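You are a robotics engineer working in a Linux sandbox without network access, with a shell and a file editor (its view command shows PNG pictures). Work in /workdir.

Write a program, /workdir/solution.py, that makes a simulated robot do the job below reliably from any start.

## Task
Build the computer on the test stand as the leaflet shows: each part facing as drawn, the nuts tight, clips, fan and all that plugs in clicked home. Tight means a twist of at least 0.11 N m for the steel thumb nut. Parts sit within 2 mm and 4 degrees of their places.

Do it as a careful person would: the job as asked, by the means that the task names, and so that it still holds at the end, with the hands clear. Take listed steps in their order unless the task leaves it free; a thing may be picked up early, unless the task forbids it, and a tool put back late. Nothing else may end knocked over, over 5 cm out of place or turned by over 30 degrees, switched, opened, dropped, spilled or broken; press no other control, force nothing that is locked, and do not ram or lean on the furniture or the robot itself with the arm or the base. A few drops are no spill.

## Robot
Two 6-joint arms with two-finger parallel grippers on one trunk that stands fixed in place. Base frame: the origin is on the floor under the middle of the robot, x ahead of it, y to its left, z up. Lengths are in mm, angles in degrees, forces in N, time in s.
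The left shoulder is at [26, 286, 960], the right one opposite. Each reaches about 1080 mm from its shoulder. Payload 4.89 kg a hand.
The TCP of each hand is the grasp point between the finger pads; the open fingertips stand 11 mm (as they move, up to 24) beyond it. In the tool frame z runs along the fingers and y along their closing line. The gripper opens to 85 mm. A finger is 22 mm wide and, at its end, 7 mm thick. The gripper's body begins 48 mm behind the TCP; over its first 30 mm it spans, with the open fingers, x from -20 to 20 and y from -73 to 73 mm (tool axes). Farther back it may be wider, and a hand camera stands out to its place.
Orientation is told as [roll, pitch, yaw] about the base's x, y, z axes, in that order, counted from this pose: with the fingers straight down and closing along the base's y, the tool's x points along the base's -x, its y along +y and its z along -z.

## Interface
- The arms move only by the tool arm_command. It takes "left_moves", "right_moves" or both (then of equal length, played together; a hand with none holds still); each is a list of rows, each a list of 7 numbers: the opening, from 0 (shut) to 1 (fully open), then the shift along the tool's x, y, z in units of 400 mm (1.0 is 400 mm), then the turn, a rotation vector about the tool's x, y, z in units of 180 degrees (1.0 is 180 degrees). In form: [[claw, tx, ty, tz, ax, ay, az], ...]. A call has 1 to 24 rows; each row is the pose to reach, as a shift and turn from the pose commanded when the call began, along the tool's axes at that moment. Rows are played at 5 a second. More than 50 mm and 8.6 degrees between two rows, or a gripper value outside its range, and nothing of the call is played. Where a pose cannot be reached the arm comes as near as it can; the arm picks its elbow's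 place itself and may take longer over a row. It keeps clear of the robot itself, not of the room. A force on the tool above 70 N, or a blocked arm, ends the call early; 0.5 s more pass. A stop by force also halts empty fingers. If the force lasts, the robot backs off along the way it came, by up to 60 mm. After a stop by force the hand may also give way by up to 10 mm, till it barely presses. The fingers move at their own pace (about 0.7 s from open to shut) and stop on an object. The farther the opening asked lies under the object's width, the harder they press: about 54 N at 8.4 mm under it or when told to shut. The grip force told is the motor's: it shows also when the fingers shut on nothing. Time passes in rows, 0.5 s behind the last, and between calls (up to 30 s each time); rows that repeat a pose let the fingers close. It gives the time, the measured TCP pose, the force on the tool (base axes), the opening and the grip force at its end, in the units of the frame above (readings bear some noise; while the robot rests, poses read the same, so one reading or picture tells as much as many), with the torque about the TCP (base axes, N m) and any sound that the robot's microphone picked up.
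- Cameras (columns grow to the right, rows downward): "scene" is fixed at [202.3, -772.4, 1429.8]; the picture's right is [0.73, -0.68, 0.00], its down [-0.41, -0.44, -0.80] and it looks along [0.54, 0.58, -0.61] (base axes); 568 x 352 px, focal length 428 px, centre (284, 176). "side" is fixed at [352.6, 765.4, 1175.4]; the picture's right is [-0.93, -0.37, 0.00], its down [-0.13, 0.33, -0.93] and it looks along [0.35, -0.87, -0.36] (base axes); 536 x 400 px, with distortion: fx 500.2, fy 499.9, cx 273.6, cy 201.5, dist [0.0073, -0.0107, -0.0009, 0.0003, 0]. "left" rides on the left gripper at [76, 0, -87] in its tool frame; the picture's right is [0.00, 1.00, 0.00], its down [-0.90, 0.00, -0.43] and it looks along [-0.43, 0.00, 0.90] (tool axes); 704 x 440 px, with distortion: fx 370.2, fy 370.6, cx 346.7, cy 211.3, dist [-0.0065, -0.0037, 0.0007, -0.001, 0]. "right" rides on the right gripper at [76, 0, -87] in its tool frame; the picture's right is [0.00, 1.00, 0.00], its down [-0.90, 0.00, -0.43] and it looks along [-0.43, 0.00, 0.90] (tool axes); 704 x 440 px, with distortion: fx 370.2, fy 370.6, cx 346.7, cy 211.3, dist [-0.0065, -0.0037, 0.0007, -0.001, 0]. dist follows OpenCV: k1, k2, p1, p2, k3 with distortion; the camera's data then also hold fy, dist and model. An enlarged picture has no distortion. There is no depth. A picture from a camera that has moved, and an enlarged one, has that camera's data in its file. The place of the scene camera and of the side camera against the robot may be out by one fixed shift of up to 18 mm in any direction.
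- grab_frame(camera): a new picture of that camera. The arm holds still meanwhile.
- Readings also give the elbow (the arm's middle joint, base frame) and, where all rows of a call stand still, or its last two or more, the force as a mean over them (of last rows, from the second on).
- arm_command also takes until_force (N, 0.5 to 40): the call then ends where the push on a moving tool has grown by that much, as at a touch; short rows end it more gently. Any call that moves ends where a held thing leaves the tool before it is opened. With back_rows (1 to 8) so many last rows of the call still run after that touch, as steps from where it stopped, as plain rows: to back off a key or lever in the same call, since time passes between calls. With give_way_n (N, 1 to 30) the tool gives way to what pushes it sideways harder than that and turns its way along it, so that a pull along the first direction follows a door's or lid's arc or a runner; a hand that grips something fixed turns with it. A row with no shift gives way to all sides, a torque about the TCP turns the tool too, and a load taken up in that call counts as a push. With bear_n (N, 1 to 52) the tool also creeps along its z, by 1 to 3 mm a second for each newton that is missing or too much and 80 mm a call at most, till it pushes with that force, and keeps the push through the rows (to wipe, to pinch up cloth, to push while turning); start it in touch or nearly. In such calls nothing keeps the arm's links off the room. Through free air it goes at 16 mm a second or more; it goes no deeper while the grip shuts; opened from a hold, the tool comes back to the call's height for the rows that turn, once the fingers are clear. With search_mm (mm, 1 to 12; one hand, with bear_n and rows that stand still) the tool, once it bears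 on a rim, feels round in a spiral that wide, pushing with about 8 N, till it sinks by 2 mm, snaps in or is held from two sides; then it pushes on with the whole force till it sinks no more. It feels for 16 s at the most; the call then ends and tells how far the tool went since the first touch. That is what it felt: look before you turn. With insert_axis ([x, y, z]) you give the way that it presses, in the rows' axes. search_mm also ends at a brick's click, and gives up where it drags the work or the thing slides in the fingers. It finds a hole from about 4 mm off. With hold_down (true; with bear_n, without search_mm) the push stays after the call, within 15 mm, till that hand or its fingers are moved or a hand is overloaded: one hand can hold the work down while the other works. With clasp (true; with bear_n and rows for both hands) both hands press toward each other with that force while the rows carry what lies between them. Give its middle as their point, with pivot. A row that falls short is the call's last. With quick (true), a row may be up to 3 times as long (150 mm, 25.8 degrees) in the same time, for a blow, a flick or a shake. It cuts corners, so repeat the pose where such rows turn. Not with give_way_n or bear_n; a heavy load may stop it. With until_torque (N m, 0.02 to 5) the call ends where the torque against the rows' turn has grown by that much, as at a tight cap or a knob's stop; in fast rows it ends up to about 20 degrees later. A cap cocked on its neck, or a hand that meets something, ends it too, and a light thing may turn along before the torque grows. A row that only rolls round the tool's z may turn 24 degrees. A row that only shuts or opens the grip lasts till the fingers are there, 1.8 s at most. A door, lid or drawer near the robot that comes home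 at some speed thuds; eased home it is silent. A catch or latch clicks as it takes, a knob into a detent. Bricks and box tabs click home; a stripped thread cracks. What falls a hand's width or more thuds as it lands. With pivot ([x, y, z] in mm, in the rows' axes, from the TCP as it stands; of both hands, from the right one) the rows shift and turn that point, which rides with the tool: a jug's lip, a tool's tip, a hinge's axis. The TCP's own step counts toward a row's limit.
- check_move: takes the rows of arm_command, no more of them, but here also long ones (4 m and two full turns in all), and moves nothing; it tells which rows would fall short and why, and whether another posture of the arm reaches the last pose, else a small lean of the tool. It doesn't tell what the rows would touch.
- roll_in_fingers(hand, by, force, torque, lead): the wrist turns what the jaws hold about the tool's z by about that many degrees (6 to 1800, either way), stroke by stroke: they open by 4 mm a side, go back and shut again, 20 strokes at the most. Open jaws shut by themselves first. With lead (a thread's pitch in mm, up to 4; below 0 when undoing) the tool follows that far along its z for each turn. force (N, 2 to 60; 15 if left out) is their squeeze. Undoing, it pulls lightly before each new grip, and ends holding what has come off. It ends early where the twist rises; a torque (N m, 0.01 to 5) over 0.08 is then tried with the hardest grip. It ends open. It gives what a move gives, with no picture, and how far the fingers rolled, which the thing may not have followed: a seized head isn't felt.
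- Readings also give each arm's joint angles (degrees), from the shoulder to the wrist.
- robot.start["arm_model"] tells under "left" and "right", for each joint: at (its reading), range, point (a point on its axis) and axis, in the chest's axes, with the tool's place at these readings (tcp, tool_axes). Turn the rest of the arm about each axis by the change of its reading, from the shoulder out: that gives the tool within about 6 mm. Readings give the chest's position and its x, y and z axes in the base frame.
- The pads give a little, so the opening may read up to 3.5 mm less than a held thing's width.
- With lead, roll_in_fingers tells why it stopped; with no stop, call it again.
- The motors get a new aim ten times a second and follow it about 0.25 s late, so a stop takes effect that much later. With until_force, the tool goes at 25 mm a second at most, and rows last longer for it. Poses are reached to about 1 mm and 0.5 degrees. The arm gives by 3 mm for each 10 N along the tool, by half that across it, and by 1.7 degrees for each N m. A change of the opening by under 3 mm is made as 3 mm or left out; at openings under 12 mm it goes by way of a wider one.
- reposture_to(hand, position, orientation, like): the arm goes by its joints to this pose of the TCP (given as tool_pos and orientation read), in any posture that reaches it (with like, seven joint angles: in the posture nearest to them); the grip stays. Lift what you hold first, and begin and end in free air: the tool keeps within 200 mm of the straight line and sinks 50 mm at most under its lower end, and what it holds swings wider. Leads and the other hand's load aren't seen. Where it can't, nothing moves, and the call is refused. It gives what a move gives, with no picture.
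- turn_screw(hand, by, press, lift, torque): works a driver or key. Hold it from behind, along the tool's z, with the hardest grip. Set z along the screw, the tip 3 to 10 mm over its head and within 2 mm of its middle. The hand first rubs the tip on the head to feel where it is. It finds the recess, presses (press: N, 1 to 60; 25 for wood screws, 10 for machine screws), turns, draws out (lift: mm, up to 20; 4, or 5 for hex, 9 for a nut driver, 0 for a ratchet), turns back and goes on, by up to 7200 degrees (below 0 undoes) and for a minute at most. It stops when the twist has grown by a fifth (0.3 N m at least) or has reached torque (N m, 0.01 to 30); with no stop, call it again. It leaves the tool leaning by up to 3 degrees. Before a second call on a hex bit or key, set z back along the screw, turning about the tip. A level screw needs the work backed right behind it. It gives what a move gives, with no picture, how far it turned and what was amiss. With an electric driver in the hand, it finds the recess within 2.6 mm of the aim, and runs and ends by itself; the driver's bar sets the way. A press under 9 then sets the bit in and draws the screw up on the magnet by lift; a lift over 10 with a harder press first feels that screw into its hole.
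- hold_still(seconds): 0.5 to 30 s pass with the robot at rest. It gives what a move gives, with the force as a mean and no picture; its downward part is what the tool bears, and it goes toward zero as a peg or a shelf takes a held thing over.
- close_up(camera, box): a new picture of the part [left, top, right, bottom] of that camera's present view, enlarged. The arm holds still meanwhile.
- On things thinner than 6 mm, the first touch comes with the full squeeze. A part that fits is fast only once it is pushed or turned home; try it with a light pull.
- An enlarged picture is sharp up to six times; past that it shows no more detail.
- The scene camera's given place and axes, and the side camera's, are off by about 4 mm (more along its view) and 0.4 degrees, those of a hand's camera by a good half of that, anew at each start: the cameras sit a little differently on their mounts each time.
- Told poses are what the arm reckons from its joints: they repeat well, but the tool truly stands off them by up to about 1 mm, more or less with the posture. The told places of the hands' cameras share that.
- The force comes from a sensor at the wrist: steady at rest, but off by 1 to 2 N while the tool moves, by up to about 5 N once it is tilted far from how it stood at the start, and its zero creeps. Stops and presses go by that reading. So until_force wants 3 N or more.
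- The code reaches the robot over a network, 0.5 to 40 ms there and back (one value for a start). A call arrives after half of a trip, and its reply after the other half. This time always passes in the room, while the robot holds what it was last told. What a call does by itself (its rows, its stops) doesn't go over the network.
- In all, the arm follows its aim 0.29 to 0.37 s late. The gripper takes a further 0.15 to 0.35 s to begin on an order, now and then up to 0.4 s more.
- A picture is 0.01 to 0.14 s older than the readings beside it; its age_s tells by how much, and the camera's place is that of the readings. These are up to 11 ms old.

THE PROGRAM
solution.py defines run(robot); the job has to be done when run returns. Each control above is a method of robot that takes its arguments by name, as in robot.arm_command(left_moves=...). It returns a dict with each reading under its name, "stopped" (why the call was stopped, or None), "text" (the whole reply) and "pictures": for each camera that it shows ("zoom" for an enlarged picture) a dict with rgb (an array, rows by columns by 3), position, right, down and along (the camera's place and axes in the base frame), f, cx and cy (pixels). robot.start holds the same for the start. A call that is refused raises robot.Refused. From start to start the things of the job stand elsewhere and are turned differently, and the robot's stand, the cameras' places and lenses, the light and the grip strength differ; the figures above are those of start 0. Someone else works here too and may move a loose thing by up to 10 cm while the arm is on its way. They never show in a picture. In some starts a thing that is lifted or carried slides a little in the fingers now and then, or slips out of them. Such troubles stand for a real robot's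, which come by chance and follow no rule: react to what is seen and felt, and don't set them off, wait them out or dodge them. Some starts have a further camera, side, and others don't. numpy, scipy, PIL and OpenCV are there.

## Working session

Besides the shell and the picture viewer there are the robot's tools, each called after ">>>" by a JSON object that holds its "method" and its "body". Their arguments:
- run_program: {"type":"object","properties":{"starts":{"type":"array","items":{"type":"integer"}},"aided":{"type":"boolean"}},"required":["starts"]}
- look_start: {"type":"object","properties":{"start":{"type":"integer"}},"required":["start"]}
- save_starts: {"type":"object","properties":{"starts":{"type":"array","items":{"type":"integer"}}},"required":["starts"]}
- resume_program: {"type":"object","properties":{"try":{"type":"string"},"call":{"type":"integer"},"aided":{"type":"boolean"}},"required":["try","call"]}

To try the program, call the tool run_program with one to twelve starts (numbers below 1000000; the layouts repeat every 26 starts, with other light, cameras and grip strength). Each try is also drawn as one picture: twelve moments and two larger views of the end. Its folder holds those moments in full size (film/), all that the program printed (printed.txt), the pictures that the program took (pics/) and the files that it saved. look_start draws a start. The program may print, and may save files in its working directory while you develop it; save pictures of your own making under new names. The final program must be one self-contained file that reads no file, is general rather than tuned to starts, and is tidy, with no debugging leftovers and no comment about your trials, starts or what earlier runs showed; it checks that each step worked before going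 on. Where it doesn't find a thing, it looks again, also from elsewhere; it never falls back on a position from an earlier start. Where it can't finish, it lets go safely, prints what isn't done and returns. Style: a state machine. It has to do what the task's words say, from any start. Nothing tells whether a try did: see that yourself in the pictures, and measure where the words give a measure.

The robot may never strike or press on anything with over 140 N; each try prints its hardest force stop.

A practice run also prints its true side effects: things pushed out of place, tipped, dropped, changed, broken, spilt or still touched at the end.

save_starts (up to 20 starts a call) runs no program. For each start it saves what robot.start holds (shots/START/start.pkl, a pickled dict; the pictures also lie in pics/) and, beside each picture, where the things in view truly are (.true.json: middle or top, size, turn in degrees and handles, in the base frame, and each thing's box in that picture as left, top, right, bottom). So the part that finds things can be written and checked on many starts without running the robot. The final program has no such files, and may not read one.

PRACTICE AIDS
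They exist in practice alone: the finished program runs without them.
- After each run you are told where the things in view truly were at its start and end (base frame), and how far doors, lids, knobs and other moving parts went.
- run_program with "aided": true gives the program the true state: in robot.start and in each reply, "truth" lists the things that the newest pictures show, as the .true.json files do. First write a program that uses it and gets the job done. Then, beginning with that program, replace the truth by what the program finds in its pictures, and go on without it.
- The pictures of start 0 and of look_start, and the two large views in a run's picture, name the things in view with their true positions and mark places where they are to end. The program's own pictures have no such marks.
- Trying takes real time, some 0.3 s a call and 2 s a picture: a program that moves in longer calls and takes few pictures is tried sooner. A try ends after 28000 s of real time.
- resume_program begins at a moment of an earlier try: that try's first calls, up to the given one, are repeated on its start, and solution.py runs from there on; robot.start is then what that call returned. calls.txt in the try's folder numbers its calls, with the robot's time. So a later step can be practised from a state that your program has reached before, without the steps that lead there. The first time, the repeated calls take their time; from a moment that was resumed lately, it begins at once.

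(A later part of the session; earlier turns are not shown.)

```bash
cd /workdir; cat src/g_kinds.py
```

```text
# ----------------------------------------------------------------------------
# Kinds of things: how they lie, how they can be held, and where they go.
# ----------------------------------------------------------------------------

ROUND = 12
BITES = np.array([2.2, 3.2, 4.5, 5.8, 7.2, 8.6, 10.5, 13.0, 16.0, 20.0, 25.0])
SIDE_STEPS = np.array([-34.0, -26, -19, -13, -8, -5, -2.5, 0, 2.5, 5, 8, 13, 19, 26, 34])


class Grasps:
    """Tool poses in a part's frame, each with the width held, a cost and the number of its group of likes.

    Exact grasps lay the pads flat on two faces, so that the part keeps its pose as they shut.
    """

    def __init__(self, tools, widths, costs, groups, exact=True):
        self.tools, self.widths, self.costs, self.groups, self.exact = tools, widths, costs, groups, exact

    @staticmethod
    def single(tool, width):
        return Grasps(tool[None], vec(width), vec(0), np.zeros(1, int))

    @staticmethod
    def either_way(rows, exact=True):
        """From rows of (tool, width, cost, what makes it like others), with the hand either way round."""
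        groups = {}
        rows = [(tool @ spin, width, cost, groups.setdefault((like, flip), len(groups)))
                for tool, width, cost, like in rows for flip, spin in enumerate(pose(rotation=yaws(2)))]
        return Grasps(*map(np.array, zip(*rows)), exact) if rows else None


def rough_grasps(shape, placed):
    """Pinches across a thing as it lies, with level pads that may stand askew to its sides; or None."""
    points, middle = apply(placed, shape.wire), apply(placed, shape.centre)
    low, high = points[:, 2].min(), points[:, 2].max()
    sides = [heading(axis) for axis in placed[:3, :3].T if abs(axis[2]) < 0.8]
    shifts = [shift for shift in (0, 5, -5, 11, -11, 18, -18, 28, -28, 40, -40) if abs(shift) < 0.8 * shape.radius]
    rows = []
    for side, skew, lean in itertools.product(sides, (0, 8, -8, 16, -16, 24, -24), range(-50, 51, 10)):
        axes = rot(EZ, side + skew + 90) @ rot(EY, lean) @ FINGERS_DOWN
        for shift, height in itertools.product(shifts, {low + 1.2, max(low + 1.2, high - 7), max(low + 1.2, high - 14)}):
            tips = middle * (1, 1, 0) + shift * direction(side + skew + 90) + EZ * (height + 11 * abs(axes[2, 0]))
            local = (points - tips) @ axes
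            maybe, surely = (local[(np.abs(local[:, 0]) < half) & (local[:, 2] < depth)] for half, depth in ((12, 0.5), (9, -2)))
            if len(surely) < 8:
                continue
            ends = surely[:, 1].min(), surely[:, 1].max()
            contacts = np.array([surely[np.abs(surely[:, 1] - end) < 0.8].mean(0) for end in ends])
            width, doubt = np.ptp(maybe[:, 1]), np.ptp(maybe[:, 1]) - np.ptp(ends)
            slant = length((contacts[1] - contacts[0]) * (1, 0, 1)) / max(np.ptp(ends), 1)
            lever = length((tips + axes @ contacts.mean(0) - middle)[:2])
            if 8 < width < 78 and doubt < 5 and slant < 0.45:
                tool = pose(tips + axes @ (0, maybe[:, 1].min() + width / 2, -fingertip_reach(width)), axes)
                cost = 8 + abs(skew) / 6 + doubt + 6 * slant + lever / 8 + 8 / -contacts[:, 2].max()
                rows.append((inverse(placed) @ tool, 2.0 * math.ceil(width / 2), cost, (side, skew, lean)))
    return Grasps.either_way(rows, exact=False)


def nudges(shape, placed):
    """Shut fingertips behind a thing that lies over the origin, ready to push it along x."""
    points = apply(placed, shape.wire)
    rear, height = points[np.abs(points[:, 1]) < 17, 0].min(), points[:, 2].max()
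    rows = []
    for tilt, azimuth, roll in itertools.product((0, 12, 24, 34, 44), range(0, 360, 30), range(0, 180, 30)):
        axes = rot(direction(azimuth), tilt) @ rot(EZ, roll) @ FINGERS_DOWN
        (x_ahead, y_ahead, z_ahead), (x_aside, _, _), (x_up, y_up, z_up) = axes
        overhang = height * max(z_ahead / z_up, 0)
        tips = vec(rear - 2.5 - 11 * abs(x_ahead) - 12 * abs(y_ahead) - overhang, 6 * x_aside * np.clip(3 * x_up, -1, 1),
                   0.5 + 11 * abs(x_up) + 9 * abs(y_up))
        if tilt or not azimuth:
            cost = 8 * (1 - abs(y_ahead)) + 12 * abs(x_up) + overhang / 2
            rows.append((pose(tips - axes[:, 2] * fingertip_reach(0), axes), 0.0, cost, len(rows)))
    return Grasps.either_way(rows, exact=False)


class Grip:
    """Two opposite faces of a part: a box, and the axis along which the fingers close on it.

    spare is a span along z that the fingers leave free for the other hand.
    """

    def __init__(self, axis, xs, ys, zs, cost=0.0, spare=None):
        self.index, self.spans, self.cost = "xyz".index(axis), np.array([xs, ys, zs], float), cost
        self.spare = [(square(40), square(40), spare)] if spare else []
        self.width = float(np.ptp(self.spans[self.index]))

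    def _face_points(self):
        marks = [np.linspace(low, high, 1 if k == self.index else max(2, int((high - low) / 1.5) + 1))
                 for k, (low, high) in enumerate(self.spans)]
        points = np.array(list(itertools.product(*marks)))
        points[:, self.index] = self.spans[self.index].mean()
        return points

    def placements(self, shape, heavy):
        """Ways to lay the pads on the faces, as rows of Grasps without the group's number."""
        closing, middle, points = np.eye(3)[self.index], self.spans.mean(1), self._face_points()
        for angle in range(0, 360, 10):
            axes = frame_zy(rot(closing, angle) @ np.roll(closing, 1), closing)
            across, _, along = ((points - middle) @ axes).T
            for side in SIDE_STEPS:
                under = np.abs(across - side) < 9.5
                if not under.any():
                    continue
                tips = along[under].min() + BITES
                touch = under & (along < tips[:, None] - 0.3)
                share = touch / touch.sum(1, keepdims=True)
                contacts = share @ points
                spread = np.sqrt(np.maximum(share @ length(points) ** 2 - length(contacts) ** 2, 0.1))
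                lever = length((contacts - shape.centre) * (1 - closing))
                costs = (self.cost + 12 / BITES + 10 / spread + ((share @ across - side) / 5) ** 2
                         + lever / (8 if heavy else 25) + 0.1 * np.maximum(tips - along[under].max() - 7, 0))
                for k in np.flatnonzero((costs < 14) & (tips < along[under].max() + 12)):
                    place = middle + axes @ (side, 0, tips[k] - fingertip_reach(self.width))
                    yield pose(place, axes), costs[k], (angle, round(side / 9))

    def room(self, shape, tools):
        """Whether the hand at each tool pose touches the part nowhere but on the two faces."""
        spans = finger_spans(self.width + 5, self.width + 0.7) + body_spans(self.width + 0.7)[:3]
        return Boxes.at(spans, tools).gaps(Boxes.at(list(shape.hull) + self.spare, np.eye(4)), 0.1) > 0


class Kind:
    """What is known of a kind of thing.

    turns is its symmetry about z; ups are the sides that usually lie up, and other_ups those that may after a fall;
    cell is the grain, in mm, at which it is searched; faint makes up for edges that hardly show;
    entry is how deep it goes into its seat, and drop how far short of that the fingers may let it go.
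    """

    def __init__(self, name, shape, grips=(), count=1, turns=1, ups=(EZ,), other_ups=(), cell=2, faint=1.0,
                 entry=6.0, clicks=True, drop=0.0):
        self.name, self.shape, self.grips, self.count, self.turns = name, shape, grips, count, turns
        self.ups, self.other_ups, self.cell, self.faint = ups, other_ups, cell, faint
        self.entry, self.clicks, self.drop = entry, clicks, drop
        self.symmetries = pose(rotation=yaws(turns))

    def grasps(self):
        rows = []
        for number, grip in enumerate(self.grips):
            found = list(grip.placements(self.shape, heavy=self.shape.radius > 100))
            fitting = itertools.compress(found, grip.room(self.shape, np.array([tool for tool, _, _ in found])))
            rows += [(tool, grip.width, cost, (number, like)) for tool, cost, like in fitting]
        return Grasps.either_way(rows)

    def side_up(self, placed):
        """The direction, in its own frame, that is up once the thing has settled from a pose."""
        if self.turns == ROUND and abs(placed[2, 2]) < 0.7:
            return unit(placed[2, :3] * (1, 1, 0))
        return max(self.ups + self.other_ups + (-EZ,) * (self.turns == ROUND), key=lambda side: placed[2, :3] @ side)

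    def likelihood(self, placed):
        """Less than 1 for a side up that is rare."""
        if self is NUT:
            return 1.0 if abs(placed[2, 2]) > 0.6 else 0.6
        return 1.0 if self.turns == ROUND or max(placed[2, :3] @ up for up in self.ups) > 0.64 else 0.8

    def equals(self, placed):
        """All poses that mean the same; a round thing is first rolled so that its y axis is level."""
        if self.turns == ROUND and abs(placed[2, 2]) < 0.97:
            placed = pose(placed[:3, 3], frame_zy(placed[:3, 2], np.cross(EZ, placed[:3, 2])))
        return placed @ self.symmetries


def card_kind(name, shape, plug, thickness_grips):
    ends, top = (shape.low[0], shape.high[0]), shape.high[2] - 0.2
    grips = thickness_grips + [Grip("z", square(plug), square(2), (0, top), 1.5)]
    if ends[1] - ends[0] < 78:
        grips.append(Grip("x", ends, square(2), (6.1, top), 0.5))
    return Kind(name, shape, grips, ups=(EY, EZ), other_ups=(-EY,))


BOARD = Kind("mainboard", board_shape(), [Grip(axis, about(25, 22.1), about(-13, 22), (3, 17.2)) for axis in "xy"],
             cell=4, entry=10.1, clicks=False)
NUT = Kind("thumb nut", nut_shape(), [Grip("y", square(3), square(16), (0, 10)), Grip("z", square(12), square(12), (0, 10), 4)],
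           count=4, turns=ROUND, other_ups=(EX,), cell=1, entry=7.7, clicks=False, drop=3.5)
PROCESSOR = Kind("processor", processor_shape(), [Grip("x", square(37.5), square(33), (0, 2.4)),
                                                  Grip("y", square(33), square(37.5), (0, 2.4)),
                                                  Grip("x", square(33.1), square(33), (1.7, 4.6), 3),
                                                  Grip("y", square(33), square(33.1), (1.7, 4.6), 3)],
                 other_ups=(-EZ,), faint=1.7, entry=3.5, clicks=False, drop=1.5)
STICK = Kind("storage stick", stick_shape(), [Grip("y", square(80), square(22.1), (0, 9.7)),
                                              Grip("x", square(80), square(22.1), (0, 6.9), 4)],
             other_ups=(-EZ, EY, -EY), entry=3.6)
COOLER = Kind("cooler", cooler_shape(), [Grip("y", square(58), square(58.1), (3, 32)),
                                         Grip("x", square(58.1), square(58), (6.7, 32), 0.5)],
              turns=2, other_ups=(-EZ, EY), entry=16.0, clicks=False)
CLIP = Kind("cooler clip", clip_shape(), [Grip("y", square(1), square(13), (0, 33)), Grip("z", square(8), square(8), (0, 34), 3)],
            count=2, turns=ROUND, ups=(EX,), other_ups=(EZ, -EZ), entry=12.9)
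FAN = Kind("fan", fan_shape(), [Grip("y", square(50), square(50.1), (0, 15))], turns=4, other_ups=(-EZ, EX), entry=4.1)
MEMORY = Kind("memory module", memory_shape(), [Grip("x", square(6.35), square(133), (5.9, 31)),
                                                Grip("z", square(2), square(133), (0, 31), 3)],
              count=2, other_ups=(EX, -EX), faint=1.5, entry=15.5)
POWER = Kind("power module", power_shape(), [Grip("y", (-4, 2), square(52.2), (6.1, 38)),
                                             Grip("x", (-3.1, 4.95), square(44), (15, 35)),
                                             Grip("z", (-3.1, -1.1), square(50), (0, 38), 2)],
             ups=(EX,), other_ups=(-EX, EZ))
NETWORK = card_kind("network card", network_shape(), 26, [Grip("y", (-33, 35), square(2), (33.6, 43.5)),
                                                          Grip("y", (-14, 35), (-2.6, 1), (10, 43.5), 1.5)])
GRAPHICS = card_kind("graphics card", graphics_shape(), 80, [Grip("y", (-55, 56), (-5.1, 1), (10, 53.2)),
                                                             Grip("y", (-13, 29), (-12, 1), (10, 51.6))])
DIAGNOSTIC = card_kind("diagnostic card", diagnostic_shape(), 40, [Grip("y", (-33, -1), square(2), (10, 39.5)),
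                                                                   Grip("y", (0, 26), (-5, 1), (17.7, 35.4))])
BEEPER = Kind("beeper", beeper_shape(), [Grip("y", square(1), square(12.5), (6.1, 17.4)),
                                         Grip("y", square(1), square(12.5), (6.1, 8.7), -4, spare=(10.5, 18)),
                                         Grip("y", square(1), square(12.5), (12.7, 17.4), -3, spare=(0, 12.7)),
                                         Grip("z", square(4), square(4), (0, 17.4), 3)],
              turns=ROUND, ups=(EX,), other_ups=(EZ, -EZ), cell=1)
CELL = Kind("coin cell", cell_shape(), [Grip("y", square(16), square(4.4), (11, 29)),
                                        Grip("x", square(20.8), square(4), (16, 23.4), 2)],
            other_ups=(EY, -EY), cell=1, faint=1.2)

STAND = Kind("test stand", stand_shape(), cell=4)
RACK = Kind("rack", rack_shape(), cell=4)
BLOCK = Kind("block", block_shape(), cell=4)
REST = Kind("board rest", rest_shape(), turns=2, cell=4)
PEDESTAL = Kind("pedestal", pedestal_shape(), turns=4)
LEAFLET = Kind("leaflet", leaflet_shape())

FIXTURES = [RACK, BLOCK, REST]
PARTS = [BOARD, GRAPHICS, NETWORK, DIAGNOSTIC, COOLER, FAN, MEMORY, POWER, STICK, PROCESSOR, CLIP, CELL, BEEPER, NUT]
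LEAFLET_BY_STAND = pose((-5, 122, 0), rot(EX, 59.6))

# The leaflet's steps, each with its seat: the mainboard's in the stand's frame, all others in the board's.
STEPS = [(kind, pose((*place, height))) for kind, places, height in (
    (BOARD, [(0, 0)], 18 + BOARD_THICKNESS), (NUT, BOARD_HOLES, 0.0), (PROCESSOR, [PROCESSOR_AT], 3.9), (STICK, [STICK_AT], 1.8),
    (COOLER, [PROCESSOR_AT], 8.95), (CLIP, STUDS_AT, 15.05), (FAN, [PROCESSOR_AT], 41.0), (MEMORY, MEMORY_AT, 0.6),
    (POWER, [POWER_AT], 0.6), (NETWORK, [NETWORK_AT], 0.6), (GRAPHICS, [GRAPHICS_AT], 0.6), (DIAGNOSTIC, [DIAGNOSTIC_AT], 0.6),
    (BEEPER, [BEEPER_AT], 0.6), (CELL, [CELL_AT], 0.8)) for place in places]
```

```bash
cd /workdir; cat src/m_plan.py
```

```text
# ----------------------------------------------------------------------------
# Planning: which hand takes a part, how, and by what way it comes to its seat.
# ----------------------------------------------------------------------------

MOST_TILT = 66.0
HOVER, LIFT = 5.0, 35.0
AWKWARD, DEAD_END = 26.0, 120.0
NUT_WIDTH, LEAST_HOLD = 16.0, 6.6
# What is up as a nut is turned over in stages: it is stood on its rim, and then let go leaning, so that it falls flat.
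NUT_STAGES = [unit(vec(1, 0, -0.2)), unit(vec(1, 0, 1.3))]
TURNS = Rotation.random(900, random_state=1).as_matrix()


def fingertip_heights(tools, widths):
    """How high the lowest corner of the fingertips stands at each tool pose."""
    x, y, z, height = np.moveaxis(tools[..., 2, :], -1, 0)
    return height + z * fingertip_reach(widths) - 11 * np.abs(x) - (widths / 2 + 9) * np.abs(y)


class Site:
    """Poses at which one hand may take a part or let it go, with what each grasp costs at each of them.

    Reach is worked out for all grasps at once, room only for those that come into question.
    At a tight site the fingers may graze things, and the hand makes do with less room.
    """

    def __init__(self, arm, grasps, poses, obstacles, floor, lift, retreat, tight=False):
        self.arm, self.grasps, self.obstacles, self.retreat = arm, grasps, obstacles, retreat
        self.finger_gap, self.body_gap, self.spread = (-0.4, 1.0, 7.0) if tight else (0.6, 4.0, 13.0)
        self.tools = poses @ grasps.tools[:, None]
        tilts = angle_between(self.tools[..., :3, 2], -EZ)
        usable = (tilts < MOST_TILT) & (fingertip_heights(self.tools, grasps.widths[:, None]) > floor + self.finger_gap)
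        tools = self.tools[usable]
        ease = np.min([arm.kinematics.ease(t) for t in (tools, shifted(tools, EZ * lift), backed(tools, retreat))], 0)
        self.costs = np.full(tilts.shape, np.inf)
        self.costs[usable] = np.where(ease > JOINT_MARGIN, (tilts[usable] / 25) ** 2 + 12 / np.maximum(ease, 1), np.inf)
        self.checked = np.zeros(len(tilts), bool)

    def check(self, rows):
        """Add what lack of room costs these grasps."""
        rows = rows[~self.checked[rows]]
        self.checked[rows] = True
        for width in np.unique(self.grasps.widths[rows]):
            alike = rows[self.grasps.widths[rows] == width]
            row, column = np.nonzero(np.isfinite(self.costs[alike]))
            if len(row):
                self.costs[alike[row], column] += self._room_costs(self.tools[alike[row], column], width)

    def _room_costs(self, tools, width):
        costs = np.full(len(tools), np.inf)
        narrow = Boxes.at(finger_spans(width + 4, width), tools).gaps(self.obstacles, 3)
        fits = narrow > self.finger_gap
        if fits.any():
            tools, narrow = tools[fits], narrow[fits]
            wide = Boxes.at(finger_spans(min(width + 13, FULL_OPENING)), tools).gaps(self.obstacles, 1)
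            body = Boxes.joined([Boxes.at(body_spans(min(width + self.spread, FULL_OPENING)), tools)] + [
                link_boxes(self.arm.kinematics, self.arm.kinematics.solve(t)) for t in (tools, backed(tools, self.retreat))])
            body = body.gaps(self.obstacles, 12)
            cramped = 4 / np.maximum(narrow, 0.8) + 8 * np.maximum(0.8 - narrow, 0) + 1.5 * (wide < 0.5) + 3 * np.maximum(4 - body, 0)
            costs[fits] = np.where(body > self.body_gap, cramped + 12 / np.maximum(body, 1), np.inf)
        return costs

    def tool(self, row):
        return self.tools[row, self.costs[row].argmin()]


def cheapest_grasps(sites, count=1, limit=np.inf):
    """The cheapest grasps that fit at all the sites, one of each group, as (cost, row)."""
    grasps, checked = sites[0].grasps, np.zeros(len(sites[0].checked), bool)
    chunk = max(24, 240 // max(site.costs.shape[1] for site in sites))
    while True:
        totals = grasps.costs + sum(site.costs.min(1) for site in sites)
        order = np.argsort(totals)[:np.sum(totals < limit)]
        sure = order[checked[order]]
        leaders = sure[np.sort(np.unique(grasps.groups[sure], return_index=True)[1])][:count]
        bound = totals[leaders[-1]] if len(leaders) == count else limit
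        rows = order[~checked[order] & (totals[order] + 2.3 * len(sites) < bound)][:chunk]
        if not len(rows):
            return [(totals[row], row) for row in leaders]
        checked[rows] = True
        for site in sites:
            site.check(rows)
            rows = rows[np.isfinite(site.costs[rows].min(1))]


class Way:
    """A hand's way to a part or with it: the tool's pose at its end, the grasp, and what all that follows costs.

    seats tells that it ends in the part's seat; shift is by how much the fingertips then push the part.
    """

    def __init__(self, cost, arm, tool, grasp, seats=False, shift=None):
        self.cost, self.arm, self.tool, self.grasp, self.seats, self.shift = cost, arm, tool, grasp, seats, shift


def cheapest(ways):
    return min((way for way in ways if way), key=lambda way: way.cost, default=None)


class Planner:
    """Finds ways in a scene."""

    def __init__(self, scene, arms):
        self.scene, self.arms = scene, arms

    def other(self, arm):
        return self.arms[arm is self.arms[0]]

    def pick_site(self, arm, thing, placed=None, tight=False, rough=None):
        """Each grasp's cost at a thing where it lies, or at another place; what failed on it before costs more."""
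        poses = thing.pose[None] if rough else thing.kind.equals(thing.pose if placed is None else placed)
        site = Site(arm, rough or thing.kind.grasps, poses, self.scene.obstacles([thing]), self.scene.level,
                    LIFT / 2 if tight else LIFT, APPROACH, tight)
        site.costs += self._failures(site, thing)
        return site

    @staticmethod
    def _failures(site, thing):
        """What likeness to the grasps that have failed on a thing costs at a site."""
        misses = [distance(site.tools, tool) for tool in thing.failed_grasps]
        return sum(5 * np.exp(-(shift / 8) ** 2 - (turn / 25) ** 2) for shift, turn in misses)

    def seat_site(self, arm, thing, seat, grasps, tight=False):
        kind, rise = thing.kind, thing.kind.entry + HOVER + 8
        turns = pose(rotation=yaws(48)) if kind is NUT else kind.symmetries
        return Site(arm, grasps, shifted(seat, kind.drop * EZ) @ turns, self.scene.obstacles([thing]),
                    seat[2, 3] - 45, rise - kind.drop, rise, tight)

    @staticmethod
    def _way(cost, site, row, thing):
        grasps = site.grasps
        return Way(cost, site.arm, site.tool(row), Grasp(thing, inverse(grasps.tools[row]), grasps.widths[row], grasps.exact))

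    def _direct(self, picks, seats, thing):
        best = None
        for pick in sorted(picks, key=lambda site: site.costs.min()):
            for cost, row in cheapest_grasps([pick, seats[pick.arm]], limit=best.cost if best else np.inf):
                best = self._way(cost, pick, row, thing)
        return best

    def _free_spots(self, thing, up):
        return self.scene.free_spots(thing, up, [arm.kinematics.base for arm in self.arms])

    def _way_aside(self, thing, tight=False, rough=None):
        picks = [self.pick_site(arm, thing, None, tight, rough) for arm in self.arms]
        ways = [self._way(cost, site, row, thing) for site in picks for cost, row in cheapest_grasps([site], 10)]
        return next((way for way in sorted(ways, key=lambda way: way.cost) if self.way_down(way.arm, way.grasp, way.tool @ way.grasp.hold)), None)

    def way_aside(self, thing):
        """The best way to take a thing up in order to lay it on a free spot; if need be a tight or rough grasp, or a nudge."""
        way = self._way_aside(thing)
        if not (way and way.cost < AWKWARD):
            way = cheapest([way, self._way_aside(thing, True)])
        if thing.kind is BOARD or (way and way.cost < AWKWARD):
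            return way
        rough = rough_grasps(thing.kind.shape, thing.pose)
        return cheapest([way, rough and self._way_aside(thing, True, rough), self.way_to_nudge(thing)])

    @staticmethod
    def _next_stage(thing, lain):
        """For a nut that is not upright, what is to be up when it is let go next, in a list."""
        return [up for up in NUT_STAGES if thing.kind is NUT and up[2] > lain[2, 2] + 0.45][:1]

    def way_to_turn(self, thing):
        """The best way to take up a nut that is not upright, so that it can be turned by a stage."""
        ways = []
        for up, arm in itertools.product(self._next_stage(thing, thing.pose), self.arms):
            pick = self.pick_site(arm, thing)
            spots = shifted(self._free_spots(thing, up)[0].reshape(-1, SPOT_YAWS, 4, 4)[::9].reshape(-1, 4, 4), 3.5 * EZ)
            down = Site(arm, NUT.grasps, spots, self.scene.obstacles([thing]), self.scene.level, 20, 20)
            ways += [self._way(cost, pick, row, thing) for cost, row in cheapest_grasps([pick, down])]
        return cheapest(ways)

    def _free_shifts(self, thing):
        """The shifts over the bench in which a thing meets nothing, as (what they and the pick after them cost, shift)."""
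        obstacles = self.scene.obstacles([thing])

        def room(shift):
            path = shifted(thing.pose, np.linspace(0, 1, 16)[:, None] * shift + 2 * EZ)
            return Boxes.at(thing.kind.shape.hull, path, 0).gaps(obstacles, 2)[0]

        ways = direction(heading(self.scene.stand.pose[:3, 0]) + np.arange(0, 360, 22.5))
        for shift in np.concatenate([25 * ways, 50 * ways, 85 * ways]):
            place = self.scene.local(thing.centre + shift)
            if room(shift) > room(0 * shift) - 1 and all(low < x < high for x, (low, high) in zip(place, FREE_BENCH[:2])):
                picks = [self.pick_site(arm, thing, shifted(thing.pose, shift)) for arm in self.arms]
                yield min([cost for site in picks for cost, _ in cheapest_grasps([site])] + [60]) + length(shift) / 20, shift

    def way_to_nudge(self, thing):
        """The best way to push a thing, with shut fingertips, to where a hand gets at it more easily."""
        foot = thing.centre * (1, 1, 0) + apply(thing.pose, thing.kind.shape.vertices)[:, 2].min() * EZ
        obstacles, ways = self.scene.obstacles([thing]), []
        for onward, shift in sorted(self._free_shifts(thing), key=lambda choice: choice[0]):
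            if ways and onward / 2 + 10 > cheapest(ways).cost:
                break
            frame = pose(foot, rot(EZ, heading(shift)))
            pushers, stroke = nudges(thing.kind.shape, inverse(frame) @ thing.pose), shift + 4 * unit(shift)
            for arm in self.arms:
                sites = [Site(arm, pushers, shifted(frame, share * stroke)[None], obstacles, foot[2], 0, 25, True) for share in (0, 0.33, 0.67, 1)]
                sites[0].costs += 6 * self._failures(sites[0], thing)
                ways += [Way(6 + onward / 2 + cost / 4, arm, sites[0].tool(row), None, shift=stroke) for cost, row in cheapest_grasps(sites)]
        return cheapest(ways)

    def way_to_seat(self, thing, seat):
        """The best way to take a thing up so that it reaches its seat, directly or by way of the other hand."""
        picks = [self.pick_site(arm, thing) for arm in self.arms]
        seats = {arm: self.seat_site(arm, thing, seat, thing.kind.grasps) for arm in self.arms}
        best = self._direct(picks, seats, thing)
        if thing.kind in (BOARD, NUT) or (best and best.cost < AWKWARD):
            return best
        for pick in picks:
            givers = cheapest_grasps([pick], 70)
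            takers = self._takers(seats[self.other(pick.arm)], thing) if givers else []
            for cost, row in givers:
                if not takers or (best and cost + takers[0][0] + 4 > best.cost):
                    break
                way = self._way(cost, pick, row, thing)
                meeting = self._handover(pick.arm, way.grasp, takers, best.cost - cost if best else np.inf)
                if meeting:
                    way.cost += meeting.cost
                    best = cheapest([best, way])
        return best

    def way_on(self, arm, seat):
        """Where a held thing goes next on its way to a seat: into it, to the other hand, or down for a better grasp."""
        grasp = arm.grasp
        passable = grasp.exact and grasp.thing.kind not in (BOARD, NUT)
        way = self.way_in(arm, grasp, seat) if grasp.exact else None
        if passable and not (way and way.cost < AWKWARD):
            way = cheapest([way, self.way_over(arm, seat)])
        way = way or self.way_down(arm, grasp, grasp.thing.pose, seat)
        if passable and not (way and way.cost < DEAD_END):
            return self.way_over(arm, seat, and_back=True) or way
        return way

    def way_in(self, arm, grasp, seat):
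        """The tool's pose at the seat for a grasp that is had already."""
        site = self.seat_site(arm, grasp.thing, seat, Grasps.single(inverse(grasp.hold), grasp.width), True)
        return cheapest(Way(cost, arm, shifted(site.tool(0), -grasp.thing.kind.drop * EZ), grasp, True) for cost, _ in cheapest_grasps([site]))

    def _ways_down(self, arm, grasp, up):
        """For each yaw the best way to a free spot, as (way, the thing's pose there); fingers that stand out let it fall a little."""
        thing = grasp.thing
        spots, costs = self._free_spots(thing, up)
        if not len(spots):
            return []
        grounds = np.min(spots[:, 2, :3] @ thing.kind.shape.vertices.T, axis=1) + spots[:, 2, 3]
        falls = np.maximum(grounds + 0.3 - fingertip_heights(spots @ inverse(grasp.hold), grasp.width), 0)
        site = Site(arm, Grasps.single(inverse(grasp.hold), grasp.width), shifted(spots, falls[:, None] * EZ),
                    self.scene.obstacles([thing]), self.scene.level, 20, 20, True)
        site.check(np.arange(1))
        costs = np.where(falls < 15, site.costs[0] + costs + falls, np.inf)
        best = costs.reshape(-1, SPOT_YAWS).argmin(0) * SPOT_YAWS + np.arange(SPOT_YAWS)
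        return [(Way(costs[k], arm, site.tools[0, k], grasp), spots[k]) for k in best if np.isfinite(costs[k])]

    def way_down(self, arm, grasp, lain, seat=None):
        """The way to a free spot where a held thing will lie as it has lain, and from which it best gets to a seat.

        A nut that is not upright is turned by a stage, if its grasp allows that.
        """
        thing, up = grasp.thing, grasp.thing.kind.side_up(lain)
        ups = [up, lain[2, :3]] if grasp.exact and angle_between(up, lain[2, :3]) > 8 else [lain[2, :3], up]
        stage = self._next_stage(thing, lain)
        ways = next(filter(None, (self._ways_down(arm, grasp, side) for side in stage + ups)), [])
        if seat is not None and not stage:
            seats = {user: self.seat_site(user, thing, seat, thing.kind.grasps) for user in self.arms}
            for way, spot in ways:
                picks = [self.pick_site(user, thing, spot) for user in self.arms]
                onward = self._direct(picks, seats, thing)
                way.cost += min(onward.cost, 60) if onward else DEAD_END + self._unhandiness(picks, spot, seat, thing)
        return cheapest(way for way, _ in ways)

    @staticmethod
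    def _unhandiness(picks, placed, seat, thing):
        """For a thing with no direct way to its seat: how hard it is to take up, or for the board, how far it has yet to turn."""
        if thing.kind is BOARD:
            return distance(placed, seat)[1] / 4
        return min([cost for site in picks for cost, _ in cheapest_grasps([site])] + [DEAD_END])

    def way_over(self, giver, seat, and_back=False):
        """The other hand's way to take over what the giver holds, to fit it or to give it back in a better grasp.

        The way's tool pose fixes where the two hands meet.
        """
        thing = giver.grasp.thing
        takers = self._takers(self.seat_site(giver if and_back else self.other(giver), thing, seat, thing.kind.grasps), thing)
        return self._handover(giver, giver.grasp, self._go_betweens(takers, thing) if and_back and takers else takers)

    def _go_betweens(self, takers, thing):
        """Grasps from which one of the takers can take over, in the takers' form."""
        grasps = thing.kind.grasps
        order = np.argsort(grasps.costs)
        rows = order[np.unique(grasps.groups[order], return_index=True)[1]]
        tools, widths = grasps.tools[rows], grasps.widths[rows]
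        onward = [cost + self._crowding(Grasp(thing, inverse(tool), width), tools, widths) for cost, tool, width in takers[:24:3]]
        return list(zip(grasps.costs[rows] + np.min(onward, 0), tools, widths))

    @staticmethod
    def _crowding(grasp, tools, widths):
        """What nearness to a hand in a grasp costs a second hand at tool poses in the thing's frame."""
        opened, costs = min(grasp.width + 14, FULL_OPENING), np.zeros(len(tools))
        first = Boxes.at(finger_spans(opened, grasp.width) + body_spans(opened), inverse(grasp.hold))
        for width in np.unique(widths):
            alike = widths == width
            gaps = Boxes.at(finger_spans(width + 14, width) + body_spans(width + 14), tools[alike]).gaps(first, 12)
            costs[alike] = np.where(gaps > 2.2, 16 / np.maximum(gaps, 1), np.inf)
        return costs

    @staticmethod
    def _takers(site, thing):
        """Grasps that fit at a seat, as (cost, tool in the thing's frame, width), the cheapest first."""
        return [(cost, like @ site.grasps.tools[row], site.grasps.widths[row])
                for cost, row in cheapest_grasps([site], 240 // len(thing.kind.symmetries)) for like in thing.kind.symmetries]

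    def _handover(self, giver, grasp, takers, limit=np.inf):
        if not takers:
            return None
        costs, tools, widths = map(np.array, zip(*takers))
        costs += self._crowding(grasp, tools, widths)
        for k in np.argsort(costs)[:4]:
            if costs[k] + 3 < limit:
                taking = Grasp(grasp.thing, inverse(tools[k]), widths[k])
                for cost, meeting in self._meeting(giver, grasp, taking):
                    return Way(costs[k] + cost, self.other(giver), meeting @ tools[k], taking)
        return None

    def _meeting(self, giver, giving, taking):
        """Yields (cost, pose of the thing) for places over the bench at which both hands can hold it."""
        taker, shape = self.other(giver), giving.thing.kind.shape
        hands = ((giver, inverse(giving.hold)), (taker, inverse(taking.hold)))
        tilts = np.array([angle_between(TURNS @ tool[:3, 2], -EZ) for _, tool in hands])
        turns = np.argsort(tilts.max(0))[:160]
        places, place_costs = self.scene.meeting_places()
        poses = pose(places[:, None] - TURNS[turns] @ shape.centre, TURNS[turns]).reshape(-1, 4, 4)
        ease = np.min([arm.kinematics.ease(backed(poses @ tool, way)) for arm, tool in hands for way in (0, APPROACH + 10)], 0)
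        costs = (place_costs[:, None] + (tilts.max(0)[turns] / 50) ** 2).ravel() + 25 / np.maximum(ease, 1)
        usable = np.flatnonzero(ease > 8)
        usable = usable[np.argsort(costs[usable])][:60]
        if not len(usable):
            return
        obstacles = self.scene.obstacles([giving.thing])
        postures = [arm.kinematics.solve(poses[usable] @ tool) for arm, tool in hands]
        apart = [arm.kinematics.solve(backed(poses[usable] @ tool, APPROACH + 10)) for arm, tool in hands]
        bodies = [giver.boxes(postures[0], giving.width + 14, giving), giver.boxes(apart[0], giving.width + 14),
                  taker.boxes(postures[1], taking.width + 14), taker.boxes(apart[1], taking.width + 14)]
        gaps = np.min([body.gaps(obstacles, 25) for body in bodies], 0)
        for k in np.flatnonzero(gaps > 20):
            links = [link_boxes(arm.kinematics, q[k:k + 1]) for (arm, _), q in zip(hands, postures)]
            if min(links[0].gaps(taker.boxes(postures[1][k], 40), 25)[0], links[1].gaps(giver.boxes(postures[0][k], 40), 25)[0]) > 20:
                yield costs[usable[k]], poses[usable[k]]

    def _leaning_site(self, arm, thing, point, width, leans, sides, heights, count):
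        """A site for fingertips over a point of a thing, leaning and shifted along their width, at many yaws.

        The pads always reach down to LEAST_HOLD over the point.
        """
        tools, costs = [], []
        for lean, side, height in itertools.product(leans, sides, heights):
            turn = rot(EY, lean) @ FINGERS_DOWN
            tips = vec(side + 5 * turn[0, 2], 0, height + 11 * abs(turn[2, 0]))
            across, _, beyond = (LEAST_HOLD * EZ - tips) @ turn
            if abs(across) < 11 and beyond < 0:
                tools.append(pose(tips - turn[:, 2] * fingertip_reach(width), turn))
                costs.append((side / 4) ** 2 + height / 2 + (lean / 20) ** 2)
        rows = np.arange(len(tools))
        grasps = Grasps(np.array(tools), np.full(len(rows), width), np.array(costs), rows)
        site = Site(arm, grasps, pose(point, yaws(count)), self.scene.obstacles([thing]), point[2] - 1, 14, 14, True)
        for chunk in np.array_split(rows, math.ceil(len(rows) / 5)):
            site.check(chunk)
        return site

    def way_to_press(self, thing):
        """The best pose of shut fingers on the top of a thing that sits in its seat."""
        top = apply(thing.pose, EZ * thing.kind.shape.high[2])
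        sites = [self._leaning_site(arm, thing, top, 0.0, range(-30, 31, 5), [0], [0], 24) for arm in self.arms]
        return cheapest(Way(cost, site.arm, site.tool(row), None) for site in sites for cost, row in cheapest_grasps([site]))

    def strokes(self, arm, nut):
        """The best arc over which a hand can turn a nut on its stud: (cost, tool at the arc's start, degrees)."""
        arcs = []
        for choices in (([0], [0], [2]), (range(-33, 34, 2), range(-9, 10, 3), (2, 3, 4))):
            site = self._leaning_site(arm, nut, nut.pose[:3, 3], NUT_WIDTH, *choices, 72)
            for stroke in (10, 15, 20, 30, 40, 60, 90, 135, 180, 270):
                worst = np.max([np.roll(site.costs, k, 1) for k in range(stroke // 5 + 1)], 0) + site.grasps.costs[:, None]
                arcs.append((worst.min() + 300 / stroke, site.tools.reshape(-1, 4, 4)[worst.argmin()], stroke))
            if min(arc[0] for arc in arcs) < 12:
                break
        return min(arcs, key=lambda arc: arc[0])
```

```bash
cd /workdir; cat src/o_hands.py
```

```text
# ----------------------------------------------------------------------------
# Handling: picking up, laying down, passing over, fitting, pressing and tightening.
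# ----------------------------------------------------------------------------

TOUCH, WIGGLE = 4.0, 1.3
THREAD_START = 4.3
THREAD_TURN = 2150.0
NUT_OPENING = NUT_WIDTH + 5
SNUG, TIGHT = 0.12, 0.2
FIRM_PUSHES = (22, 30, 37, 43, 48, 53, 58)


class Push:
    """A hand that bears down on a point of a part, on its way to a goal."""

    def __init__(self, arm, goal, point):
        self.arm, self.goal, self.point = arm, goal, point
        self.snaps, self.centre = arm.snaps, vec(0, 0, 0)

    @property
    def clicked(self):
        return self.arm.snaps > self.snaps

    @property
    def height(self):
        return self.arm.pose[2, 3] - self.goal[2, 3]

    def _aim(self, force):
        offset = self.centre + self.height * EZ
        return self.arm.bearing(shifted(self.goal, offset), self.point + offset, -force * EZ)

    def bear(self, forces, low, wiggle=0.0):
        """Push with growing forces, each for as long as the part sinks, till a click or till it is low enough."""
        ring = wiggle * direction(np.arange(0, 360, 45))
        for force in forces:
            before = np.inf
            while low < self.height < before - 1.2 and not self.clicked:
                before, aim = self.height, self._aim(force)
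                if self.arm.play([aim, *shifted(aim, ring[:8 * bool(wiggle)]), aim, aim]) and not self.clicked:
                    raise Trouble("the push was stopped")

    def seek(self, headings):
        """Slide the part outward along headings, under a light push, till it sinks.  Tells whether it is in a hole."""
        start, held = self.height, 0
        for angle in headings:
            aim = self._aim(7)
            self.arm.follow([aim] * 2)
            self.arm.play(shifted(aim, direction(angle) * vec(1, 2, 3, 4, 4)[:, None]), until_force=8)
            place = (self.arm.pose[:3, 3] - self.goal[:3, 3]) * (1, 1, 0)
            if self.height < start - 0.9 or self.clicked:
                self.centre = place
                return True
            held += length(place - self.centre) < 1.6
            if held == 4:
                return True
        return False

    def ease(self):
        self.arm.follow([self._aim(0.5)] * 2)


class Twist:
    """A hand that turns a nut on its stud.  The arm gives to the nut in each grip, which shows better where the stud is."""

    def __init__(self, arm, tool, centre):
        self.arm, self.tool, self.centre, self.seen = arm, tool, centre, centre
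        self.step = 22.5 if angle_between(tool[:3, 2], -EZ) < 0.1 else 7.5

    def _arc(self, start, end, step):
        angles = np.linspace(start, end, math.ceil(abs(end - start) / step) + 1)
        return [turned(self.tool, EZ, -angle, self.centre) for angle in angles]

    def _follow_the_nut(self):
        closing = self.arm.pose[:3, 1] * (1, 1, 0)
        offset = self.centre + 0.7 * closing * ((self.arm.pose[:3, 3] - self.centre) @ closing) - self.seen
        centre = self.seen + offset * min(1.0, 1.5 / max(length(offset), 0.1))
        self.tool, self.centre = shifted(self.tool, centre - self.centre), centre

    def stroke(self, angle, firmly):
        """Go back, grip and turn.  Tells whether the nut withstood; one that does may also push light fingers aside."""
        arm = self.arm
        back = [arm.aim] + self._arc((heading(self.tool[:3, 1]) - heading(arm.aim[:3, 1]) + 45) % 360 - 45, 0, self.step)
        arm.follow(back + [self.tool] * 3, [NUT_OPENING] * (len(back) + 1) + [0 if firmly else NUT_WIDTH - 3.5] * 2)
        if not arm.grips(NUT_WIDTH - 1):
            raise Trouble("the nut is not on its stud")
        self._follow_the_nut()
        if max(distance(arm.pose, arm.aim)) > 2:
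            arm.aim = arm.pose
        arc = self._arc(0, angle, 3 if firmly else self.step)
        stop = arm.play(arc, until_torque=TIGHT if firmly else SNUG) or ""
        pushed_aside = "left the tool" in stop or min(distance(arm.pose, np.array(arc))[0]) > 2.5
        if not pushed_aside:
            self._follow_the_nut()
        return "torque" in stop or (pushed_aside and not firmly)


class Crew(Lookout):
    """Handles the parts.  Each skill checks its outcome and raises Trouble where that is wrong."""

    @property
    def holder(self):
        return next((arm for arm in self.arms if arm.grasp), None)

    def widest(self, tool, grasp, margins=(14, 10, 7)):
        """The widest useful opening for which there is room round a grasp and on the way to it."""
        tools = backed(tool, vec(0, 8, 18, 30)[:, None])
        obstacles = Boxes.joined([self.scene.obstacles([grasp.thing]), Boxes.at(grasp.thing.kind.shape.hull, tool @ grasp.hold)])
        openings = np.minimum(grasp.width + vec(*margins), FULL_OPENING)
        roomy = (opening for opening in openings if Boxes.at(finger_spans(opening), tools, 0).gaps(obstacles, 1)[0] > 0.8
                 and Boxes.at(body_spans(opening), tools, 0).gaps(self.scene.obstacles([grasp.thing]), 3)[0] > 2)
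        return next(roomy, min(grasp.width + 4.5, FULL_OPENING))

    def _close_in(self, arm, tool, grasp):
        """Feel the way from before a thing to its grasp and shut the fingers; they draw back again if that fails."""
        opening = arm.asked
        arm.settle(backed(tool, APPROACH - 10))
        short = 0.0
        if arm.feel(tool, 6):
            short = (tool[:3, 3] - arm.pose[:3, 3]) @ tool[:3, 2]
            arm.follow([backed(arm.pose, 0.8)] * 2)
        if short < 2.5:
            arm.set_opening(0)
            if arm.grips(grasp.width, grasp.exact):
                return
        arm.let_go(opening)
        raise Trouble("the fingers met something on their way" if short >= 2.5 else "the fingers did not shut on the part as planned")

    def pick(self, way):
        arm, grasp, thing = way.arm, way.grasp, way.grasp.thing
        kind, placed = thing.kind, way.tool @ grasp.hold
        trust = 0.7 ** len(thing.failed_grasps)
        thing.failed_grasps.append(way.tool)
        self.travel(arm, backed(way.tool, APPROACH), self.widest(way.tool, grasp))
        views, others = [arm.look(thing.centre, kind.shape.radius + 14)], self.scene.occluders(kind, placed, thing)
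        fit = fit_shape(kind.shape, placed, views, 2.5, (placed, stiffness(0.8, 0.8)), others)
        if fit.count > 25 and judge(kind, fit.pose, views, others) < 0.45 * trust * min(thing.score, 0.8):
            raise Trouble(f"the {kind.name} is no longer where it was")
        self._close_in(arm, fit.pose @ inverse(grasp.hold), grasp)
        arm.grasp, thing.held, thing.pose = grasp, True, fit.pose
        arm.draw_back(EZ, LIFT)
        if not arm.grips(grasp.width, grasp.exact):
            raise Trouble(f"the {kind.name} did not come along")
        thing.failed_grasps.pop()

    def nudge(self, way, thing):
        """Set shut fingertips down behind a thing and push it over the bench."""
        arm = way.arm
        thing.failed_grasps.append(way.tool)
        self.travel(arm, backed(way.tool, 25), 0)
        arm.settle(backed(way.tool, 22))
        if arm.feel(backed(way.tool, -0.5), TOUCH, 3):
            arm.follow([shifted(arm.pose, EZ)] * 2)
        start = arm.aim
        arm.feel(shifted(start, way.shift), 12)
        way_gone = (arm.pose[:3, 3] - start[:3, 3]) @ unit(way.shift)
        thing.pose, thing.exact = shifted(thing.pose, max(way_gone - 4, 0) * unit(way.shift)), False
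        arm.draw_back(-unit(way.shift), 4)
        arm.draw_back(-arm.aim[:3, 2], 25)

    def still_holds(self, arm):
        """Whether a hand has its thing; the opening tells, but for thin things, which have to be seen."""
        grasp, kind = arm.grasp, arm.grasp.thing.kind
        if arm.opening > 1.5 or grasp.width > 5:
            return arm.opening > 1.5
        views = [arm.look(apply(arm.held_pose, kind.shape.centre), kind.shape.radius + 10)]
        return self._fit_held(arm.pose, grasp, views, ())[0] > POSSIBLE

    def put_down(self, way):
        arm, thing = way.arm, way.grasp.thing
        self.travel(arm, shifted(way.tool, 18 * EZ))
        if arm.feel(shifted(way.tool, -8 * EZ), TOUCH):
            arm.follow([shifted(arm.pose, 0.7 * EZ)] * 2)
        thing.failed_grasps = []
        arm.let_go(self.widest(arm.pose, way.grasp))

    def lay_off(self, arm):
        """Get rid of a held thing: on a free spot, or else gently on whatever is under it."""
        try:
            way = self.planner.way_down(arm, arm.grasp, arm.grasp.thing.pose)
            if way:
                self.put_down(way)
        finally:
            if arm.grasp:
                arm.feel(shifted(arm.aim, (self.scene.level - arm.aim[2, 3]) * EZ), TOUCH)
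                arm.let_go(min(arm.opening + 12, FULL_OPENING))

    @staticmethod
    def _fit_held(tool, grasp, views, others):
        """Fit a held thing to views, nearby first and then as if it had slid.  Gives (score, pose)."""
        kind, start = grasp.thing.kind, tool @ grasp.hold
        results = []
        for reach, shift, turn in ((3, (1.5, 0.5, 1.5), (1.5, 3, 1.5)), (10, (6, 0.7, 6), (3, 12, 3))):
            placed = fit_shape(kind.shape, start, views, reach, (start, stiffness(shift, turn, tool)), others, budget=350).pose
            results.append((judge(kind, placed, views, others) * (0.93 if results else 1), placed))
            if results[0][0] > 0.7:
                break
        return max(results, key=lambda result: result[0])

    def pass_over(self, way):
        """Bring a held thing to a meeting place, where the other hand takes it."""
        taker, giver, thing = way.arm, self.other(way.arm), way.grasp.thing
        shape, giving = thing.kind.shape, giver.grasp
        self.travel(giver, way.tool @ way.grasp.hold @ inverse(giving.hold))
        self.travel(taker, backed(way.tool, APPROACH + 10), self.widest(way.tool, way.grasp))
        views = [arm.look(apply(giver.held_pose, shape.centre), shape.radius + 14) for arm in (taker, giver)]
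        views[0].blockers += giver.hand()
        score, placed = self._fit_held(giver.pose, giving, views, ())
        if score < POSSIBLE:
            raise Trouble(f"the {thing.kind.name} is not in the hand as it should be")
        shift, turn = distance(placed, giver.held_pose)
        giving.hold = inverse(giver.pose) @ placed
        if shift > 5 or turn > 7:
            raise Trouble(f"the {thing.kind.name} has slid in the fingers")
        placed = fit_shape(shape, placed, views[:1], 2, (placed, stiffness(0.8, 0.5))).pose
        self._close_in(taker, placed @ inverse(way.grasp.hold), way.grasp)
        giver.grasp, taker.grasp = None, way.grasp
        giver.let_go(self.widest(giver.pose, giving))
        if not taker.grips(way.grasp.width):
            raise Trouble(f"the {thing.kind.name} was lost between the hands")

    def _measure(self, arm, base, seat):
        """See a held part over its seat with both cameras and correct its hold.  Gives the seat as this arm reckons it."""
        grasp, kind, watcher = arm.grasp, arm.grasp.thing.kind, self.other(arm)
        point = (seat[:3, 3] + apply(arm.held_pose, kind.shape.centre)) / 2
        half = max(48, 0.9 * kind.shape.radius)
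        views = [arm.look(point, half)]
        held = [(kind.shape, arm.held_pose)]
        targets = np.vstack([apply(arm.held_pose, kind.shape.corners[::2] * 0.8), seat[:3, 3] + kind.entry * EZ])
        own_side, near_side = heading(views[0].position - point), heading(watcher.kinematics.base - point)
        sides = sorted((own_side + 90, own_side - 90), key=lambda side: abs(wrap(side - near_side)))
        for side in [near_side - 40, near_side + 40] if kind is BOARD else [near_side + np.clip(wrap(sides[0] - near_side), -50, 50)]:
            view = self.observe(watcher, point, half, (52, side, 200 + kind.shape.radius), targets)
            if view:
                view.blockers += arm.hand()
                views.append(view)
        self.park(watcher)
        corrections = [self.register(view, base, seat[:3, 3], held) for view in views]
        tool, others = corrections[0] @ arm.pose, self.scene.occluders(kind, arm.held_pose)
        score, placed = self._fit_held(tool, grasp, views, others)
        if score < POSSIBLE:
            raise Trouble(f"the {kind.name} is not in the hand as it should be")
        rivals = [(judge(kind, rival, views, others), rival) for rival in look_alikes(kind, placed)]
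        placed = max([(1.2 * score, placed)] + rivals, key=lambda result: result[0])[1]
        grasp.hold = inverse(tool) @ placed
        return inverse(corrections[0]) @ seat

    def insert(self, way, base):
        """Bring a held part into its seat and let it go.  Tells whether it clicked."""
        arm, grasp, kind = way.arm, way.grasp, way.grasp.thing.kind
        self.travel(arm, shifted(way.tool, (kind.entry + HOVER + 6) * EZ))
        expected, seat = grasp.hold, way.tool @ grasp.hold
        seat = self._measure(arm, base, seat)
        shift, turn = distance(expected, grasp.hold)
        if turn > 12 or ((shift > 2.5 or turn > 4) and not self.planner.way_in(arm, grasp, seat)):
            raise Trouble(f"the {kind.name} has slid in the fingers")
        if kind.turns == ROUND:
            seat = pose(seat[:3, 3], rot_between(arm.held_pose[:3, 2], seat[:3, 2]) @ arm.held_pose[:3, :3])
        goal = shifted(seat, THREAD_START * (kind is NUT) * EZ) @ inverse(grasp.hold)
        arm.settle(shifted(seat @ inverse(grasp.hold), (kind.entry + 3) * EZ))
        push, low = Push(arm, goal, seat[:3, 3]), -3 if kind.clicks else 0.7
        arm.feel(shifted(goal, -4 * EZ), TOUCH, 3)
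        push.bear((9, 14), low, WIGGLE)
        found = push.clicked or push.height < (2.6 if kind.clicks else 1.4)
        if not found and push.seek(heading(seat[:3, 0]) + vec(0, 180, 90, 270, 45, 225, 135, 315)):
            push.bear((9, 14, 20, 26) if kind is MEMORY else (9, 14), max(low, 5.0 * (kind is MEMORY)), WIGGLE)
            found = push.height < (6.7 if kind is MEMORY else 5.8 if kind.clicks else 2.2)
        if kind.clicks and (found or push.height < 5.4):
            push.bear(FIRM_PUSHES, max(push.height - 7, low))
        if kind is NUT and found:
            push.bear((9,), -THREAD_START / 2)
        push.ease()
        if kind is NUT and push.height < -THREAD_START / 2:
            grasp.hold, grasp.thing.pose = (spun(NUT, placed, rot(EY, 180)) for placed in (grasp.hold, arm.held_pose))
            raise Trouble("the nut slides over the thread, so it is upside down")
        if not (found or push.clicked):
            raise Trouble(f"the {kind.name} stands {push.height:.1f} mm over its seat")
        arm.let_go(self.widest(arm.pose, grasp, (10, 7)))
        return push.clicked

    def seat_error(self, thing, base, arm=None):
        """How a part stands off its seat: (sideways, height, turn); seen from where an arm is, or else from two sides."""
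        kind, seat = thing.kind, thing.pose
        views = [arm.look(thing.centre, max(48, 0.9 * kind.shape.radius))] if arm else self.close_views(thing)
        for view in views:
            self.register(view, base, seat[:3, 3])
        others = self.scene.occluders(kind, seat, thing)
        prior = seat, stiffness((0.5, 0.5, 3) if arm else 3, (2, 2, 1.5) if arm else 5)
        placed = fit_shape(kind.shape, seat, views, 5, prior, others).pose
        if judge(kind, placed, views, others) < 0.3:
            return np.inf, np.inf, np.inf
        shift = placed[:3, 3] - seat[:3, 3]
        return length(shift[:2]), shift[2], angle_between(placed[:3, 2], seat[:3, 2]) if kind.turns == ROUND else distance(placed, seat)[1]

    def _come_over(self, arm, tool, opening, thing, base):
        """Bring a hand over a fitted part.  Gives what has to be done to poses there for this arm's reckoning."""
        self.travel(arm, shifted(tool, 14 * EZ), opening)
        return inverse(self.register(arm.look(thing.centre, 55), base, thing.pose[:3, 3]))

    def press(self, thing, base):
        """Press a part home with shut fingertips.  Tells whether it clicked."""
        way = self.planner.way_to_press(thing)
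        if not way:
            raise Trouble(f"no fingertip gets at the {thing.kind.name}")
        arm = way.arm
        correction = self._come_over(arm, way.tool, 0, thing, base)
        goal = correction @ way.tool
        arm.settle(shifted(goal, 11 * EZ))
        push = Push(arm, goal, apply(correction @ thing.pose, EZ * thing.kind.shape.high[2]))
        if arm.feel(shifted(goal, -5 * EZ), TOUCH, 3):
            push.bear((15, 27, 38, 47, 55) if thing.kind.clicks else (10,), -3)
            push.ease()
        arm.draw_back(EZ, 20)
        return push.clicked

    def tighten(self, nut, base):
        """Turn a nut down its stud, stroke by stroke, until it withstands a firm twist.  Gives the way that did it."""
        cost, tool, stroke, arm = min(((*self.planner.strokes(arm, nut), arm) for arm in self.arms), key=lambda arc: arc[0])
        if not np.isfinite(cost):
            raise Trouble("no hand can turn the nut")
        centre = apply(self._come_over(arm, tool, NUT_OPENING, nut, base), nut.pose[:3, 3])
        tool = shifted(tool, centre - nut.pose[:3, 3])
        twist = Twist(arm, tool, centre)
        arm.settle(shifted(tool, 14 * EZ))
        try:
            if arm.feel(tool, 6) and arm.pose[2, 3] > tool[2, 3] + 2.5:
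                raise Trouble("the fingers met something beside the nut")
            total = withstood = 0
            while withstood < 3:
                firmly = withstood > 0 or total > 1.25 * THREAD_TURN
                angle = min(stroke, 60) if firmly else stroke
                withstood = withstood + 1 if twist.stroke(angle, firmly) else 0
                total += angle
                if total > 2.5 * THREAD_TURN:
                    raise Trouble("the nut does not get tight")
            return Way(cost, arm, tool, None)
        finally:
            arm.aim = arm.pose
            arm.let_go(NUT_OPENING)
```

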